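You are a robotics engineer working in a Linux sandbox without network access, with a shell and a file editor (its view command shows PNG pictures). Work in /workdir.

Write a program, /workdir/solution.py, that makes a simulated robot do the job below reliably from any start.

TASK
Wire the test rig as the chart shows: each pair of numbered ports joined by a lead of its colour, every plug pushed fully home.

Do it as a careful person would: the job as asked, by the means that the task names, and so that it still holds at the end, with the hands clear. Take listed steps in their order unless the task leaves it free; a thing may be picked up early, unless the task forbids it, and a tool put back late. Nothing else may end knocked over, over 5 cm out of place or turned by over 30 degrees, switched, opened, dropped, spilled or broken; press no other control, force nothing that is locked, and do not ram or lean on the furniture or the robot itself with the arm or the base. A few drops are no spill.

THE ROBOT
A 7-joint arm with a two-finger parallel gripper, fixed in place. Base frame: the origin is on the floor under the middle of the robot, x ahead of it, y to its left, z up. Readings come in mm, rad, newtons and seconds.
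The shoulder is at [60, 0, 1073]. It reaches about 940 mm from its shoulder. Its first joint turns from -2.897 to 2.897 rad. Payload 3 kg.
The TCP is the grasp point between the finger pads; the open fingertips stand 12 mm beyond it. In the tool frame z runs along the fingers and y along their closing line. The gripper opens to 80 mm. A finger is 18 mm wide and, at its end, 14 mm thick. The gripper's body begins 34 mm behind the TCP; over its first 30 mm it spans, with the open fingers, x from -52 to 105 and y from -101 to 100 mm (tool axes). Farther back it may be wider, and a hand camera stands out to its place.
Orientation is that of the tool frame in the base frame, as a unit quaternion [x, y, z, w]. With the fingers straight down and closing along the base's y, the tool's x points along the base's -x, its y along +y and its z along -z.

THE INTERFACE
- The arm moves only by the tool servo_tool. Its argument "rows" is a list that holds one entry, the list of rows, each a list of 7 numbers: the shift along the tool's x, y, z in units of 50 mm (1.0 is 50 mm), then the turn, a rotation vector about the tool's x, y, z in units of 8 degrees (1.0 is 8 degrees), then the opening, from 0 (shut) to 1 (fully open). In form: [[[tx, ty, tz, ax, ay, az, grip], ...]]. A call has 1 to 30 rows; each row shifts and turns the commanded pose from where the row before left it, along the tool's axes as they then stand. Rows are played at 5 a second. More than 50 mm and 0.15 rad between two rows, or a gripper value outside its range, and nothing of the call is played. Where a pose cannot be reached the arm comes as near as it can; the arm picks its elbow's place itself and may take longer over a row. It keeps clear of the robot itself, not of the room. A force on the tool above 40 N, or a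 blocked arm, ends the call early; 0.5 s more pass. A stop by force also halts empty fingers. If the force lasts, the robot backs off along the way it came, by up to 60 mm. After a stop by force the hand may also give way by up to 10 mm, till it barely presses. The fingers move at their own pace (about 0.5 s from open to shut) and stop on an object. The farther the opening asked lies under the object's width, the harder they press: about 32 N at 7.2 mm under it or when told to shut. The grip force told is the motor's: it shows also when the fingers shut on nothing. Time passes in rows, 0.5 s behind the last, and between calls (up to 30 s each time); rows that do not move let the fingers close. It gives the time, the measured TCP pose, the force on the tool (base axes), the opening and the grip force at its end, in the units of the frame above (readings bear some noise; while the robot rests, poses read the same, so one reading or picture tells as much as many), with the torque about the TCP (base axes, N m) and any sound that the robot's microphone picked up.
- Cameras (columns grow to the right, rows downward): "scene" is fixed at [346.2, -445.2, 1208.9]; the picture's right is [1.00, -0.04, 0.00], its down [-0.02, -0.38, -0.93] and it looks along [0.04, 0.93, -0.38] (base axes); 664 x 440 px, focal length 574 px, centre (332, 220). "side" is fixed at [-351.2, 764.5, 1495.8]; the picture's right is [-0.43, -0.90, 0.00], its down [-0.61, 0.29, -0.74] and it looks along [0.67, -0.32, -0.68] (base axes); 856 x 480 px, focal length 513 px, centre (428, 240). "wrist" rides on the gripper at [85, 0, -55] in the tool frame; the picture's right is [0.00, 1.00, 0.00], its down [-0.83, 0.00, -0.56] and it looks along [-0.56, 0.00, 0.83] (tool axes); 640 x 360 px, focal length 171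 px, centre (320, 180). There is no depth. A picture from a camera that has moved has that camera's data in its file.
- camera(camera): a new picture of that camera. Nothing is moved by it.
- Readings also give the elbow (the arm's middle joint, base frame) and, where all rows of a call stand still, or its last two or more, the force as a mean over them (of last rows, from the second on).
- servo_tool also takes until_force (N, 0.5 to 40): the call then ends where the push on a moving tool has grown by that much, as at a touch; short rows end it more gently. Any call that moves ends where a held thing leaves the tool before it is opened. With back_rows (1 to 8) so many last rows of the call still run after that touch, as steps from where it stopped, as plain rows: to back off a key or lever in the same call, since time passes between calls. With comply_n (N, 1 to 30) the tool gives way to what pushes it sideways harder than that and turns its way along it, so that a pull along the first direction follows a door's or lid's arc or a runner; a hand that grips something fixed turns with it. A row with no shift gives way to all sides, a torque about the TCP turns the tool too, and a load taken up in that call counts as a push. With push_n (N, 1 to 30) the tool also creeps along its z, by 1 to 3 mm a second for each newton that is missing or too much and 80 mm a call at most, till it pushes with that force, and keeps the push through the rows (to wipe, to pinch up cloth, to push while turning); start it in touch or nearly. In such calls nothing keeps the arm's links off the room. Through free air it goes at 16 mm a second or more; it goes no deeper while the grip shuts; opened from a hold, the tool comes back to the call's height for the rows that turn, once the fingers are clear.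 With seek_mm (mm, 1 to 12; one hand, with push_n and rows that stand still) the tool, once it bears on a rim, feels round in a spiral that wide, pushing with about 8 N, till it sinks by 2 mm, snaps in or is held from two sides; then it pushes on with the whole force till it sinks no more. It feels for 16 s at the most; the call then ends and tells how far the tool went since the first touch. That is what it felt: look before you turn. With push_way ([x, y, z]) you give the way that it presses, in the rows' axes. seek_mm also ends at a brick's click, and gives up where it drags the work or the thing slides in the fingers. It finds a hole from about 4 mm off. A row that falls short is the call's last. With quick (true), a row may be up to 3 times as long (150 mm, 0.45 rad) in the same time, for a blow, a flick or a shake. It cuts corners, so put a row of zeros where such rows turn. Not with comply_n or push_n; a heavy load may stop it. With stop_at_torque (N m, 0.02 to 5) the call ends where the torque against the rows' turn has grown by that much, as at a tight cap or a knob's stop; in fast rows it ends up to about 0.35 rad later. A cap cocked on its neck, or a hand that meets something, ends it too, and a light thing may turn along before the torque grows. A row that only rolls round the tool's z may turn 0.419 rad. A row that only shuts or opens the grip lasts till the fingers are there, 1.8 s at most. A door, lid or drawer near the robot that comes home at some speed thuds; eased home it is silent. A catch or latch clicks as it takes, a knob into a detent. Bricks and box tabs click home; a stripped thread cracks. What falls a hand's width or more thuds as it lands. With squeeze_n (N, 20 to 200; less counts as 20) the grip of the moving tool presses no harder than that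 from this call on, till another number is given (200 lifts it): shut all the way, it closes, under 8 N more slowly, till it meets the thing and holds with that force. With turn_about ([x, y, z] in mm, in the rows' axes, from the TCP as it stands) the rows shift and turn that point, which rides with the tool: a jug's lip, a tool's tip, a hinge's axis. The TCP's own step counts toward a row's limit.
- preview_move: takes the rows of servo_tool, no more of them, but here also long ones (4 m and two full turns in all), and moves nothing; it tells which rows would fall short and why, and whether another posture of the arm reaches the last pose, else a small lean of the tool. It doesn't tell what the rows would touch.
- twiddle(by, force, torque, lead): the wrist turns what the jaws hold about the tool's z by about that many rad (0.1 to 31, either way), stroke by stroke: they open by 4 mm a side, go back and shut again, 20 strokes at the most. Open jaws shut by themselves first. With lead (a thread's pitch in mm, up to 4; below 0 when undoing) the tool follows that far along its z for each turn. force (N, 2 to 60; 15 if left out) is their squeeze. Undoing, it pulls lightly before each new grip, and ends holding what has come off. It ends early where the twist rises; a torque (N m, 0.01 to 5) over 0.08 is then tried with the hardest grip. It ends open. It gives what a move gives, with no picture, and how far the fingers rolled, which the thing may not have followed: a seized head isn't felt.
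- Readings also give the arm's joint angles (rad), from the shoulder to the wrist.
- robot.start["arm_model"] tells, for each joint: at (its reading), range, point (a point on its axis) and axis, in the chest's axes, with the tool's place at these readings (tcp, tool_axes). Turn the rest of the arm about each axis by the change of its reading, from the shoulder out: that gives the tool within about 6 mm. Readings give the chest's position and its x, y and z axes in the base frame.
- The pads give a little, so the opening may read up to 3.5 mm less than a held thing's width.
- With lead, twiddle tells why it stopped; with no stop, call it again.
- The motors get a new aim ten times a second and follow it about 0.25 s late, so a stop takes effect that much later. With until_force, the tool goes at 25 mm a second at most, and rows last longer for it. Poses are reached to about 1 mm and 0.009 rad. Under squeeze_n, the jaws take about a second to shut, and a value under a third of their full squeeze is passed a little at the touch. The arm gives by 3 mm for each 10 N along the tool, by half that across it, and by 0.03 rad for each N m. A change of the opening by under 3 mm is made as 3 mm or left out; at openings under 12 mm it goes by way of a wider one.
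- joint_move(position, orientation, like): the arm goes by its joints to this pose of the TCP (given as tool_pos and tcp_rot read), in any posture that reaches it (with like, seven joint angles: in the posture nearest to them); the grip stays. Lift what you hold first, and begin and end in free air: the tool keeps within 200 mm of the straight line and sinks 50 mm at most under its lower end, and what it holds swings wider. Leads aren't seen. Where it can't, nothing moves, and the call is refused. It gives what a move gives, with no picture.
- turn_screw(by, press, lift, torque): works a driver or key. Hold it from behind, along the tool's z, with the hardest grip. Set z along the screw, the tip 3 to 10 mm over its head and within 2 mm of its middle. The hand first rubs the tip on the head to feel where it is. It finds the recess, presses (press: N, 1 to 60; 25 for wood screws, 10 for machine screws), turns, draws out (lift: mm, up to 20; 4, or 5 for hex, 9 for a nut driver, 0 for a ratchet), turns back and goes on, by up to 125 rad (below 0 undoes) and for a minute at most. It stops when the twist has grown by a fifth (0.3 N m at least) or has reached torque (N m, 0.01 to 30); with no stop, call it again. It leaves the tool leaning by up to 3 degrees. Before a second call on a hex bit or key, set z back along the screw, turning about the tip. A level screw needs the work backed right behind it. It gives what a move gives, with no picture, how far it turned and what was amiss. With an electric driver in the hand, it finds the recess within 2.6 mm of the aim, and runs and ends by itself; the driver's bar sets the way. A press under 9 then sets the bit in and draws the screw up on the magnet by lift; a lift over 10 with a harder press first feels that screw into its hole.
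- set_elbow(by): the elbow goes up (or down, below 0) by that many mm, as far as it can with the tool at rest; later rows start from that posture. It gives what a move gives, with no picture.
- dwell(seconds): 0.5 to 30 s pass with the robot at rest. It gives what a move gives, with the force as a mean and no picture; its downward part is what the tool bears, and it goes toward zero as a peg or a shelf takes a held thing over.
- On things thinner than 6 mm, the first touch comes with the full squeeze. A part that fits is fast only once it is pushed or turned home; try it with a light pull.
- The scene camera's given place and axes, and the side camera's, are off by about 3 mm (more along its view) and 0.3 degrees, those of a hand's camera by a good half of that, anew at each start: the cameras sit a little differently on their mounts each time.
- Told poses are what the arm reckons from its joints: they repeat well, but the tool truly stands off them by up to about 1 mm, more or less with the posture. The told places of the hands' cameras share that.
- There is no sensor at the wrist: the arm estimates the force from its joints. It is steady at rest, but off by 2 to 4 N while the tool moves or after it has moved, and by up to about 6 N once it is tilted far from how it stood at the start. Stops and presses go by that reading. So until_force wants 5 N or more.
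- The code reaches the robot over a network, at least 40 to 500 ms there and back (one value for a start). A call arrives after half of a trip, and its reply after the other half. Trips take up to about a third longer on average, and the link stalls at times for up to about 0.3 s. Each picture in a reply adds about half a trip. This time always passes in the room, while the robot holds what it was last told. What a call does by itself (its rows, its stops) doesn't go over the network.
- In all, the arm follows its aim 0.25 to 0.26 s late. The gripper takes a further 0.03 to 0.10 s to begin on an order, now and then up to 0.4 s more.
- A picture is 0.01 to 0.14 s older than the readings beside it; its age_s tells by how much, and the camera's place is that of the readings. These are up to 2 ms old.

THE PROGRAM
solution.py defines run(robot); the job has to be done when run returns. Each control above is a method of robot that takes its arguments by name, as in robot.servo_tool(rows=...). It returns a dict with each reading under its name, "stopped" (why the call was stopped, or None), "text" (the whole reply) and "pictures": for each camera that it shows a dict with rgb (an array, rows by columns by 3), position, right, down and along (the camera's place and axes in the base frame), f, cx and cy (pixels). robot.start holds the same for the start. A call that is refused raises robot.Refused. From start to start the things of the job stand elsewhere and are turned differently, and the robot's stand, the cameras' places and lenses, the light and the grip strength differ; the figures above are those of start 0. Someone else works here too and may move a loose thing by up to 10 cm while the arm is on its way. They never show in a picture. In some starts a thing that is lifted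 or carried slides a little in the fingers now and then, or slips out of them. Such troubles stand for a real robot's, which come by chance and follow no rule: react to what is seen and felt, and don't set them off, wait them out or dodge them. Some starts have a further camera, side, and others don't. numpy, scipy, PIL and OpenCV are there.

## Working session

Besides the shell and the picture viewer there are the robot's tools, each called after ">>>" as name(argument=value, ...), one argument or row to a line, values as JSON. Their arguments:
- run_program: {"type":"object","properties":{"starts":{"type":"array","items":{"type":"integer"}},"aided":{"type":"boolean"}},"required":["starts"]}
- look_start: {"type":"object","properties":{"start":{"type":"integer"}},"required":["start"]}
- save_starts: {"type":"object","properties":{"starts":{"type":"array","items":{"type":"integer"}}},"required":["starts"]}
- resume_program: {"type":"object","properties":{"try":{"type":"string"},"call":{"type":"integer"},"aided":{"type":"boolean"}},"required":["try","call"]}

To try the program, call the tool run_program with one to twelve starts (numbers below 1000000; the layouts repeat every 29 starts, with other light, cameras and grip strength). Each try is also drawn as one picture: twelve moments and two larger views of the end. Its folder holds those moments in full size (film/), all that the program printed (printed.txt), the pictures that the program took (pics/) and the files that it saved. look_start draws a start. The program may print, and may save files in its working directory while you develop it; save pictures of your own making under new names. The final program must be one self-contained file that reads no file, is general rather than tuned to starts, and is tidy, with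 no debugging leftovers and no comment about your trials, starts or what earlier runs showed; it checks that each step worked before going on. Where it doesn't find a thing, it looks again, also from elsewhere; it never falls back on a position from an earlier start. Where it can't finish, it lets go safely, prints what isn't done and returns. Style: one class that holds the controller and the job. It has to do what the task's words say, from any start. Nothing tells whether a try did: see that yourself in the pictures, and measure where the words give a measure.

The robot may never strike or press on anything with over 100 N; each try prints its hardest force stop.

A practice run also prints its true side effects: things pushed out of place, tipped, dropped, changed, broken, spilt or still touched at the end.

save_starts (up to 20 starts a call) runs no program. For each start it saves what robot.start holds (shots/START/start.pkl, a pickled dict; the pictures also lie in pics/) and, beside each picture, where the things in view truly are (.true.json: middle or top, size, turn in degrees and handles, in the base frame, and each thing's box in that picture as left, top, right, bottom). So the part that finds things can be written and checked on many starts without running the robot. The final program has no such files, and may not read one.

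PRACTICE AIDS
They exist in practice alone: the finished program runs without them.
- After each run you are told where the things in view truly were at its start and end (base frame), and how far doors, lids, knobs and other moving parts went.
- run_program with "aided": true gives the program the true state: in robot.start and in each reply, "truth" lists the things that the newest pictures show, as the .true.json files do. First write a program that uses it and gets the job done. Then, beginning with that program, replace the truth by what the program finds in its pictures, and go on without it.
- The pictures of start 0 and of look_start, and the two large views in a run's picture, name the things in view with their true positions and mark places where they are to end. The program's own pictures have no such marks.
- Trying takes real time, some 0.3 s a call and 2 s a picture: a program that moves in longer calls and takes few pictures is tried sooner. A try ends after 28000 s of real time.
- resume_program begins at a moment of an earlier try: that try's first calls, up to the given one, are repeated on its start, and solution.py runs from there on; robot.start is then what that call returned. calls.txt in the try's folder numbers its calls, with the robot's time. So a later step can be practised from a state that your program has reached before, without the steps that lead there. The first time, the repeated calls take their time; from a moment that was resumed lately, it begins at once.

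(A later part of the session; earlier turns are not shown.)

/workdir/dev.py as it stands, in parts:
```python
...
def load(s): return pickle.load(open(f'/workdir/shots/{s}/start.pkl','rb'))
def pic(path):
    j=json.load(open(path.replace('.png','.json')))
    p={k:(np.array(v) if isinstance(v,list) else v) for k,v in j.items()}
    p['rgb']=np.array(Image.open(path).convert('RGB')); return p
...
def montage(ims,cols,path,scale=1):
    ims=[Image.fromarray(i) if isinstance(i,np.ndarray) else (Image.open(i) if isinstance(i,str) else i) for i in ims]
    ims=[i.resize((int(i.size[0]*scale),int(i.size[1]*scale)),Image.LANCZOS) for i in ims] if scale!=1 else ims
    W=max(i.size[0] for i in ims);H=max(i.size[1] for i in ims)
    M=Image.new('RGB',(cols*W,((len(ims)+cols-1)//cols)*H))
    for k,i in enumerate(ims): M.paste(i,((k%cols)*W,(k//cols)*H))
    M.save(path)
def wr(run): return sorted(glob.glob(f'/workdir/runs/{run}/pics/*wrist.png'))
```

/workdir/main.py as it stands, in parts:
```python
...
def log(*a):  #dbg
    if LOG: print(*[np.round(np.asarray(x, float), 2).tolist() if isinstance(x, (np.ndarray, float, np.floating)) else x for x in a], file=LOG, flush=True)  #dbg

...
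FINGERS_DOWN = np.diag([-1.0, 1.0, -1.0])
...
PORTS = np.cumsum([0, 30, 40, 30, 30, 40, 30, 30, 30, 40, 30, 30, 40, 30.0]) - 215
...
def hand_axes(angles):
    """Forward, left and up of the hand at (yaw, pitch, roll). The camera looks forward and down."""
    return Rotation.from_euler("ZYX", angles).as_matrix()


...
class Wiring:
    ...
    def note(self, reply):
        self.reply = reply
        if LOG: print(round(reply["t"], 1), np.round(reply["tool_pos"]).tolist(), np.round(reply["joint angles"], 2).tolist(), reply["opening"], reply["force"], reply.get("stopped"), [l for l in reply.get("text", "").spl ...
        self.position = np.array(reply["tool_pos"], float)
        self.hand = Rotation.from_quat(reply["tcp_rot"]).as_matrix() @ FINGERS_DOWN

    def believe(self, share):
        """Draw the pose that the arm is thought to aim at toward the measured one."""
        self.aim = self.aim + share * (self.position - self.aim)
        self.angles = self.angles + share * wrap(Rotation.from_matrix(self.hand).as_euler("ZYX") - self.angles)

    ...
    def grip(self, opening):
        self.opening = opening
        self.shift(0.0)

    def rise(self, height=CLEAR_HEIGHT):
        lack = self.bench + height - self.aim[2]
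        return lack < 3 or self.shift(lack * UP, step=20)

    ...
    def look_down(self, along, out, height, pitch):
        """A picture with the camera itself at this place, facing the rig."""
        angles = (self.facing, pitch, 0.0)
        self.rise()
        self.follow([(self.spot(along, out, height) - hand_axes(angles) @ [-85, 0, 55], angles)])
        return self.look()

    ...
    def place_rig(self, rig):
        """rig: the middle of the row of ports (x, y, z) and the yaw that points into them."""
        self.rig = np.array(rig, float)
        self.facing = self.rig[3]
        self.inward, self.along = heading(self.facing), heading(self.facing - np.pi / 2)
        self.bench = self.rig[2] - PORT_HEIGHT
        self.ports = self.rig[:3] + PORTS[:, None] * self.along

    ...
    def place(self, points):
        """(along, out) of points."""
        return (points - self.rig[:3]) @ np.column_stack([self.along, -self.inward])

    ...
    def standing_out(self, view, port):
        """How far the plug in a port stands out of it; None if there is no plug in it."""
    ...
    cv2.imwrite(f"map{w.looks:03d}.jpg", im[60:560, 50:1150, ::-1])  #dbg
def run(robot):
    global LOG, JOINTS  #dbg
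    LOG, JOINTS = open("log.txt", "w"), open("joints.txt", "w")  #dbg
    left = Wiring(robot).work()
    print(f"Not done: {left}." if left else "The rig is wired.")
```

```bash
cd /workdir && grep -n "sank" runs/008_start12/joints.txt | cut -c1-120; t=$(grep "sank" runs/008_start12/joints.txt | head -1 | cut -d' ' -f1); grep -n " $t s" runs/008_start12/calls.txt; head -3 runs/008_start12/calls.txt; head -1 runs/008_start12/log.txt | cut -c1-80
cat > exp_head.py <<'E'
class Exp(Wiring):
    pass
def setup(robot, cal):
    global LOG, JOINTS
    LOG, JOINTS = open("log.txt", "w"), open("joints.txt", "w")
    w = Exp(robot); w.place_rig(cal[:4]); w.mount = np.array(cal[4:10]); w.port_colours = np.array(cal[10:], int); w.opening = 0.0; w.edge = 290
    return w
def show(w, tag):
    log(tag, w.reply["t"], "out", float(w.place(w.position)[1]), "al", float(w.place(w.position)[0]), "h", w.position[2] - w.bench, "ang", np.degrees(Rotation.from_matrix(w.hand).as_euler("ZYX") - [w.facing, 0, 0]), "F", np.array(w.reply["force"]) @ hand_axes(w.angles), w.reply["opening"], (w.reply["stopped"] or "")[:70], [l for l in w.reply["text"].splitlines() if "heard" in l or "mean" in l])
E
cat > mkexp.py <<'E'
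import sys,numpy as np
s=open('main.py').read()
s=s[:s.index('def run(robot)')]+open('exp_head.py').read()+f"CAL={np.load(f'runs/{sys.argv[1]}/cal.npy').tolist()}\n"+sys.stdin.read()
open('solution.py','w').write(s)
E
python mkexp.py 008_start12 <<'E'
def run(robot):
    w = setup(robot, CAL); show(w, "start")
    way = w.inward @ w.hand @ FINGERS_DOWN
    for k in range(2):
        w.note(robot.servo_tool(rows=[[[0.0] * 7] * 10], push_n=26, push_way=way.tolist(), comply_n=2)); w.believe(1); show(w, "push+comply")
    w.grip(18.0); w.rise(); w.standing_out(w.look_down(PORTS[4], 62, 152, 0.3), 4)
E
```

```text
28:80.1 [359.0, 660.0, 774.0] [0.77, 1.0, 0.48, 1.44, -0.6, 0.8, 0.68] 10.5 [0.6, -1.0, -0.3] stopped in row 5: it sank 
92:197.3 [484.0, 544.0, 774.0] [0.84, 0.84, 0.08, 1.6, -0.08, 0.69, 0.17] 10.9 [-1.3, -2.9, 0.8] stopped in row 5: it sa
44:44 80.1 s servo_tool
1 2.3 s servo_tool
2 2.5 s camera
3 4.2 s servo_tool
rig [436.06, 615.88, 766.34] 45.0 [0.23, 3.91, 2.79] [0.07, 0.05, -0.16] [3.0, 4
```

>>> resume_program(
  try="008_start12",
  call=44,
)

```text
start 12: the program ran to its end; ended at 90 s after 6 calls; force stops 0; side effects: none; picture: runs/009_start12/film.png
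truly, at the start (base frame, mm): red lead middle [181.0, 674.0, 743.0]; red plug middle [233.0, 597.0, 746.0], turned 69.0 degrees; red plug middle [262.0, 628.0, 746.0], turned -155.0 degrees; red lead middle [482.0, 296.0, 743.0]; red plug middle [402.0, 339.0, 746.0], turned -150.0 degrees; red plug middle [430.0, 371.0, 746.0], turned 81.0 degrees; blue lead middle [37.0, 746.0, 743.0]; blue plug middle [117.0, 681.0, 746.0], turned 175.0 degrees; blue plug middle [136.0, 719.0, 746.0], turned 83.0 degrees; green lead middle [404.0, 383.0, 743.0]; green plug middle [302.0, 392.0, 746.0], turned -158.0 degrees; green plug middle [314.0, 433.0, 746.0], turned 146.0 degrees; blue lead middle [602.0, 321.0, 743.0]; blue plug middle [505.0, 356.0, 746.0], turned 178.0 degrees; blue plug middle [527.0, 392.0, 746.0], turned 165.0 degrees; red lead middle [222.0, 782.0, 743.0]
truly, at the end (base frame, mm): red lead middle [181.0, 674.0, 743.0]; red plug middle [233.0, 597.0, 746.0], turned 69.0 degrees; red plug middle [262.0, 628.0, 746.0], turned -155.0 degrees; red lead middle [467.0, 333.0, 747.0]; red plug middle [402.0, 339.0, 746.0], turned 46.0 degrees; red plug middle [386.0, 421.0, 746.0], turned 48.0 degrees; blue lead middle [37.0, 746.0, 743.0]; blue plug middle [117.0, 681.0, 746.0], turned 175.0 degrees; blue plug middle [136.0, 719.0, 746.0], turned 83.0 degrees; green lead middle [290.0, 546.0, 757.0]; green plug middle [334.0, 413.0, 746.0], turned -150.0 degrees; green plug middle [368.0, 670.0, 766.0], turned 27.0 degrees; blue lead middle [602.0, 321.0, 743.0]; blue plug middle [505.0, 356.0, 746.0], turned 86.0 degrees; blue plug middle [527.0, 392.0, 746.0], turned 165.0 degrees; red lead middle [222.0, 782.0, 743.0]
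```

```bash
cd /workdir && d=$(ls -d runs/* | tail -1); echo $d; cat $d/log.txt; cat $d/printed.txt | tail -5
```

```text
runs/009_start12
start 80.1 out 23.78 al -85.2 h 33.56 ang [0.02, -3.23, 0.02] F [-0.3, -1.13, -0.28] 10.5 stopped in row 5: it sank and bears again, or is held from two sides;  ['mean force: [-3.77, -6.26, 0.43]']
push+comply 82.8 out 17.41 al -85.34 h 34.56 ang [0.28, -1.25, -0.27] F [-23.02, -3.15, 2.59] 10.5  ['mean force: [-12.37, -16.74, 2.31]', 'heard: snap']
push+comply 85.6 out 17.34 al -85.41 h 34.66 ang [0.28, -1.0, -0.29] F [-26.16, -3.27, 1.34] 10.5  ['mean force: [-15.91, -20.41, 1.08]']
OFF 88.2 [6.82, 2.92, 2.96] [0.761, 0.967, 0.508, 1.377, -0.55, 0.906, 0.625]
OFF 89.8 [3.06, 0.64, 2.33] [0.972, 1.384, 0.489, 0.483, -0.387, 1.578, 0.398]
  port 5 1 [-0.39, -0.3, -0.0] shape 0.82
```

```bash
cd /workdir && sed -n 4,16p runs/008_start12/log.txt | cut -c1-300; ls runs/008_start12/*.jpg; cat > t7.py <<'E'
from dev import *
import sys
r=sys.argv[1];fs=wr(r);sc=float(sys.argv[2])
ims=[pic(fs[int(n)])['rgb'][20:320,170:470] for n in sys.argv[3:]]
montage(ims,min(len(ims),4 if sc<1.8 else 3),'v/a.png',sc)
E
python t7.py 008_start12 1.5 14 15 16
```

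```text
OFF 30.6 [7.63, -3.66, 2.02] [1.328, 1.232, 0.375, 0.532, -0.105, 1.695, 0.724]
OFF 33.9 [3.86, -1.21, 1.12] [0.946, 0.635, 0.312, 1.588, -0.016, 1.292, 0.45]
survey 14 38.5 edge 286.0 loose 14 [('b', -278, 181, 1.16, 0.9, 316), ('g', 51, 212, 1.15, 3.6, 324), ('g', 71, 249, 1.14, 3.6, 324), ('r', 333, 244, 1.12, 0.9, 316), ('b', -291, 141, 1.12, 0.9, 316), ('r', -137, 156, 1.11, 3.9, 324), ('r', -138, 114, 1.11, 3.9, 324), ('r', -179, 68, 1.16, 1.2, 324)
options [(0.6, 51, 212, (4, 9)), (0.6, 71, 249, (4, 9)), (1.3, -278, 181, (7, 10)), (1.4, -291, 141, (7, 10))]
landing 74.36 4 [80.0, 190.0]
pick 16 50.0 green [49.66, 211.34] h 6.0 yaw 118.27 rise -1.0 shape [0.99, 1.0] hemmed 0.0 tcp 14.5 0.0
  grip 10.5 42.8 [-0.9, 0.38, 0.76] [0.2, -1.7, 0.9] [0.541, 0.576, 0.396, 2.299, -0.634, 0.368, -1.379]
  held 17 [1.06, -0.56, -8.41] -3.31 shape 0.92 guess [0.0, -8.5] 0.0 opening 10.5
t: 80.1
tool_pos: [359.0, 659.6, 774.2]
tcp_rot: [-0.382, 0.924, 0.011, 0.026]
force: [0.6, -1.0, -0.3]
mean force: [-3.77, -6.26, 0.43]
runs/008_start12/map014.jpg
runs/008_start12/map020.jpg
runs/008_start12/map028.jpg
```

View /workdir/runs/008_start12/map013.jpg

```text
The path /workdir/runs/008_start12/map013.jpg does not exist. Please provide a valid path.
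```

```bash
cd /workdir && sed -n 1,4p runs/008_start12/log.txt | cut -c1-300; head -18 runs/008_start12/joints.txt | cut -c1-150; grep -c . runs/008_start12/joints.txt; grep "limit" runs/008_start12/joints.txt | cut -c1-250
```

```text
rig [436.06, 615.88, 766.34] 45.0 [0.23, 3.91, 2.79] [0.07, 0.05, -0.16] [3.0, 4.0, 5.0, 5.0, 4.0, 4.0, 3.0, 3.0, 4.0, 4.0, 5.0, 6.0, 4.0, 4.0] [0.0, 0.0, 0.0, 2.0, 1.0, 0.0, 2.0, 2.0, 0.0, 1.0, 2.0, 0.0, 0.0, 0.0]
chart 9 [(0, 5), (1, 2), (3, 6), (4, 9), (7, 10), (8, 13), (11, 12)]
chart 10 [(0, 5), (1, 2), (3, 6), (4, 9), (7, 10), (8, 13), (11, 12)]
OFF 30.6 [7.63, -3.66, 2.02] [1.328, 1.232, 0.375, 0.532, -0.105, 1.695, 0.724]
0.0 [388.0, 239.0, 1048.0] [0.61, -0.41, 0.02, 2.56, 0.01, 0.99, 0.62] 80.0 [0.0, 0.0, 0.0] None []
2.3 [258.0, 305.0, 1010.0] [0.93, -0.57, 0.08, 2.83, 0.03, 0.74, 0.1] 0.0 [1.3, -1.9, -1.1] None []
4.2 [357.0, 180.0, 1010.0] [0.62, -0.64, -0.09, 2.88, -0.09, 0.75, 0.14] 0.0 [-0.6, 0.1, -1.2] None []
7.5 [355.0, 536.0, 902.0] [0.87, 0.35, 0.19, 2.16, -0.33, 0.42, 0.56] 0.0 [-0.9, -1.6, 0.1] None []
10.2 [300.0, 634.0, 819.0] [1.1, 0.73, 0.13, 1.68, -0.13, 0.74, 1.1] 0.0 [1.1, -2.3, -0.6] None []
13.1 [378.0, 655.0, 849.0] [0.98, 1.17, 0.26, 0.76, -0.13, 1.56, 0.36] 0.0 [0.5, -3.3, 0.4] None []
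15.2 [356.0, 577.0, 809.0] [0.88, 0.69, 0.23, 1.81, -0.23, 0.67, 0.46] 0.0 [-0.5, 0.3, -0.1] None []
17.1 [476.0, 556.0, 850.0] [0.78, 0.97, 0.23, 1.12, -0.14, 1.42, 0.2] 0.0 [0.5, -1.7, -0.5] None []
19.8 [454.0, 478.0, 820.0] [0.56, 0.61, 0.32, 1.94, -0.3, 0.64, -0.3] 0.0 [1.3, -0.8, 0.6] None []
22.1 [454.0, 478.0, 890.0] [0.52, 0.48, 0.38, 1.95, -0.24, 0.76, -0.34] 0.0 [0.2, -2.2, -1.2] None []
24.3 [486.0, 623.0, 1014.0] [0.78, 0.54, 0.24, 1.58, -0.28, 0.71, 0.36] 0.0 [0.6, -3.2, -2.2] None []
26.2 [443.0, 651.0, 1005.0] [0.87, 0.54, 0.22, 1.62, -0.35, 0.63, 0.49] 0.0 [1.8, -0.8, 0.5] None []
30.6 [106.0, 741.0, 904.0] [1.33, 1.23, 0.38, 0.53, -0.1, 1.7, 0.72] 0.0 [-0.4, -1.3, -1.4] None []
33.9 [257.0, 588.0, 903.0] [0.95, 0.64, 0.31, 1.59, -0.02, 1.29, 0.45] 0.0 [-0.8, -2.3, -0.1] None []
36.2 [411.0, 432.0, 902.0] [0.68, 0.46, 0.21, 1.84, -0.05, 1.24, 0.13] 0.0 [-0.8, -1.3, -0.6] None []
38.5 [566.0, 278.0, 902.0] [0.46, 0.51, 0.08, 1.76, -0.14, 1.26, -0.18] 0.0 [0.2, -2.0, -0.3] None []
48.3 [318.0, 500.0, 814.0] [0.56, 0.55, 0.52, 2.14, -0.49, 0.57, -1.42] 30.0 [-0.8, -3.9, -1.2] None []
50.0 [299.0, 438.0, 814.0] [0.48, 0.41, 0.54, 2.37, -0.49, 0.45, -1.43] 30.0 [-0.7, -0.1, -0.3] None []
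118
224.5 [489.0, 549.0, 772.0] [0.84, 0.87, 0.08, 1.56, -0.08, 0.73, 0.17] 10.9 [-3.2, -7.0, 3.0] stopped in row 2: the force on the tool passed its limit at 45 N (the readings are from after the stop); the commanded pose is now the measured one []
```

View /workdir/runs/008_start12/film.png

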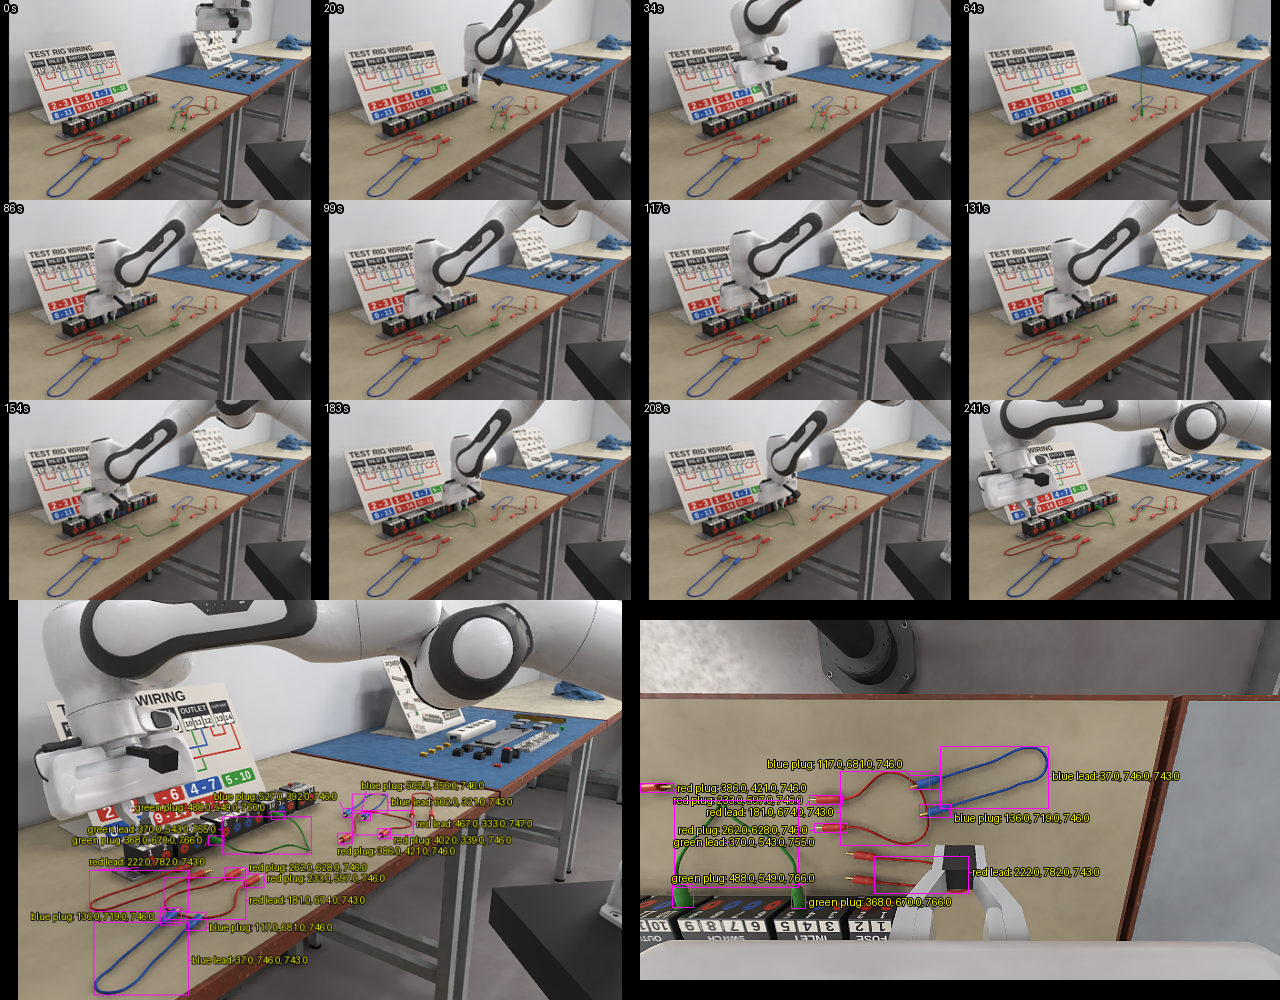

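```bash
cd /workdir && python - <<'E'
import json,glob,numpy as np
for s in range(20):
    seen={}
    for f in glob.glob(f'shots/{s}/**/*.true.json',recursive=True):
        j=json.load(open(f))
        for t in (j if isinstance(j,list) else j.get('things',[])):
            p=t.get('middle') or t.get('top')
            if p: seen[(t['name'],tuple(p))]=p
    d=[round(np.hypot(p[0]-60,p[1])) for (n,_),p in seen.items() if 'plug' in n]
    l=[round(np.hypot(p[0]-60,p[1])) for (n,_),p in seen.items() if 'lead' in n]
    print(s,len(d),min(d),max(d),'leads',max(l),end=' | ')
E
```

```text
Traceback (most recent call last):
  File "<stdin>", line 11, in <module>
ValueError: min() iterable argument is empty
```

```bash
cd /workdir && python - <<'E'
import json,glob,numpy as np
f=glob.glob('shots/0/**/*.true.json',recursive=True);print(f, open(f[0]).read()[:300])
E
```

```text
['shots/0/pics/000_wrist.true.json', 'shots/0/pics/000_side.true.json', 'shots/0/pics/000_scene.true.json'] {"time_s": 0.0, "things": [{"name": "red lead", "centre": [105.0, 606.0, 743.0], "corners": [[180.0, 567.0, 746.0], [64.0, 660.0, 742.0], [44.0, 638.0, 742.0], [149.0, 538.0, 746.0]], "top_z": 746.0, "box": [391, 66, 461, 134]}, {"name": "red plug", "centre": [163.0, 523.0, 746.0], "size": [12.0, 12
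```

```bash
cd /workdir && python - <<'E'
import json,glob,numpy as np
names=set()
for s in range(20):
    seen={}
    for f in glob.glob(f'shots/{s}/**/*.true.json',recursive=True):
        for t in json.load(open(f))['things']:
            p=t.get('centre') or t.get('top');names.add(t['name'])
            if p: seen[(t['name'],tuple(p))]=p
    d=[round(np.hypot(p[0]-60,p[1])) for (n,_),p in seen.items() if 'plug' in n]
    l=[round(np.hypot(p[0]-60,p[1])) for (n,_),p in seen.items() if 'lead' in n]
    print(s,len(d),min(d),max(d),'leads',max(l),end=' | ')
print(names)
E
```

```text
0 10 484 671 leads 738 | 1 10 438 700 leads 764 | 2 10 461 721 leads 774 | 3 10 392 587 leads 720 | 4 10 469 687 leads 736 | 5 10 434 575 leads 656 | 6 10 499 698 leads 734 | 7 10 512 678 leads 720 | 8 10 403 587 leads 750 | 9 10 335 542 leads 626 | 10 10 353 603 leads 611 | 11 10 517 675 leads 734 | 12 10 461 723 leads 799 | 13 10 379 601 leads 778 | 14 10 363 561 leads 800 | 15 10 454 603 leads 699 | 16 10 539 713 leads 781 | 17 10 308 544 leads 649 | 18 10 370 597 leads 613 | 19 10 373 597 leads 677 | {'red lead', 'blue lead', 'blue plug', 'green lead', 'green plug', 'red plug'}
```

```bash
cd /workdir && sed -n 16,30p runs/008_start9/joints.txt | cut -c1-90; echo; sed -n 16,28p runs/008_start2/joints.txt | cut -c1-90
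```

```text
31.3 [136.0, -493.0, 904.0] [-1.22, 0.28, -0.13, 2.13, -0.2, 1.09, -0.44] 0.0 [-0.5, -2.3,
39.3 [439.0, -202.0, 816.0] [-0.93, 0.23, 0.38, 2.62, -0.28, 0.32, -1.07] 30.0 [0.0, 0.0, 
40.6 [391.0, -155.0, 816.0] [-0.93, 0.11, 0.44, 2.82, -0.21, 0.22, -1.07] 30.0 [0.5, -0.8,
42.3 [374.0, -173.0, 774.0] [-0.8, 0.27, 0.18, 2.79, -0.49, 0.1, -0.93] 22.0 [0.1, -1.6, -
43.7 [374.0, -173.0, 756.0] [-0.71, 0.34, 0.07, 2.76, -0.55, 0.04, -0.88] 22.0 [0.2, -1.3,
44.7 [374.0, -173.0, 756.0] [-0.71, 0.34, 0.07, 2.76, -0.55, 0.04, -0.88] 10.6 [0.3, -1.3,
45.9 [374.0, -173.0, 781.0] [-0.84, 0.24, 0.22, 2.8, -0.46, 0.12, -0.96] 10.6 [-1.0, -1.6,
51.9 [313.0, -315.0, 1118.0] [-1.45, -0.54, 0.48, 2.42, 0.26, 1.22, -0.33] 10.6 [0.4, -0.5
56.7 [508.0, -276.0, 833.0] [-1.23, 0.45, 0.64, 2.28, -0.52, 0.56, 0.6] 10.6 [-0.2, 0.1, 0
57.7 [530.0, -299.0, 832.0] [-1.2, 0.52, 0.61, 2.17, -0.52, 0.6, 0.58] 10.6 [0.4, 0.6, -0.
59.9 [510.0, -279.0, 776.0] [-1.12, 0.58, 0.49, 2.25, -0.7, 0.42, 0.73] 10.6 [-0.1, -0.5, 
66.9 [520.0, -290.0, 776.0] [-1.11, 0.61, 0.49, 2.2, -0.67, 0.45, 0.69] 10.6 [-1.3, 0.6, 0
68.3 [520.0, -290.0, 776.0] [-1.11, 0.61, 0.49, 2.2, -0.67, 0.45, 0.69] 10.6 [-2.1, 2.2, 0
69.7 [520.0, -290.0, 776.0] [-1.11, 0.61, 0.49, 2.19, -0.67, 0.45, 0.69] 10.6 [-5.5, 4.1, 
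71.1 [520.0, -290.0, 776.0] [-1.11, 0.61, 0.49, 2.19, -0.66, 0.45, 0.68] 10.6 [-7.1, 6.1, 

36.5 [528.0, 339.0, 814.0] [0.29, 0.53, 0.32, 2.1, -0.32, 0.56, -2.1] 30.0 [-1.3, -0.7, 0.
37.6 [515.0, 277.0, 816.0] [0.18, 0.43, 0.34, 2.27, -0.3, 0.48, -2.19] 30.0 [-0.5, 1.4, 0.
39.2 [538.0, 272.0, 774.0] [0.2, 0.57, 0.28, 2.17, -0.36, 0.44, -2.18] 22.0 [0.1, -0.2, 2.
40.5 [538.0, 272.0, 756.0] [0.21, 0.62, 0.26, 2.16, -0.38, 0.41, -2.17] 22.0 [-1.7, -0.1, 
41.5 [538.0, 272.0, 756.0] [0.21, 0.62, 0.26, 2.16, -0.39, 0.41, -2.17] 10.7 [-1.8, -0.1, 
42.6 [538.0, 271.0, 781.0] [0.18, 0.56, 0.3, 2.18, -0.36, 0.45, -2.19] 10.7 [-0.4, -1.0, -
49.2 [494.0, 276.0, 1116.0] [0.02, -0.16, 0.52, 2.11, 0.08, 1.16, -0.42] 10.7 [-1.0, -2.4,
50.0 [491.0, 276.0, 1117.0] [0.01, -0.17, 0.53, 2.12, 0.09, 1.16, -0.29] 10.7 [1.2, -1.5, 
54.3 [545.0, 379.0, 832.0] [0.23, 0.6, 0.44, 1.95, -0.4, 0.67, 0.13] 10.7 [-0.7, -1.9, 1.2
55.4 [568.0, 401.0, 832.0] [0.27, 0.68, 0.43, 1.82, -0.4, 0.74, 0.12] 10.7 [-3.5, -0.5, -0
57.5 [547.0, 383.0, 776.0] [0.29, 0.72, 0.37, 1.93, -0.47, 0.55, 0.18] 10.7 [-1.3, -1.8, 3
62.3 [560.0, 395.0, 776.0] [0.31, 0.76, 0.37, 1.84, -0.45, 0.6, 0.17] 10.7 [-1.1, -2.1, 0.
63.6 [560.0, 396.0, 776.0] [0.31, 0.76, 0.37, 1.84, -0.45, 0.61, 0.18] 10.7 [-2.3, -4.3, 1
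```

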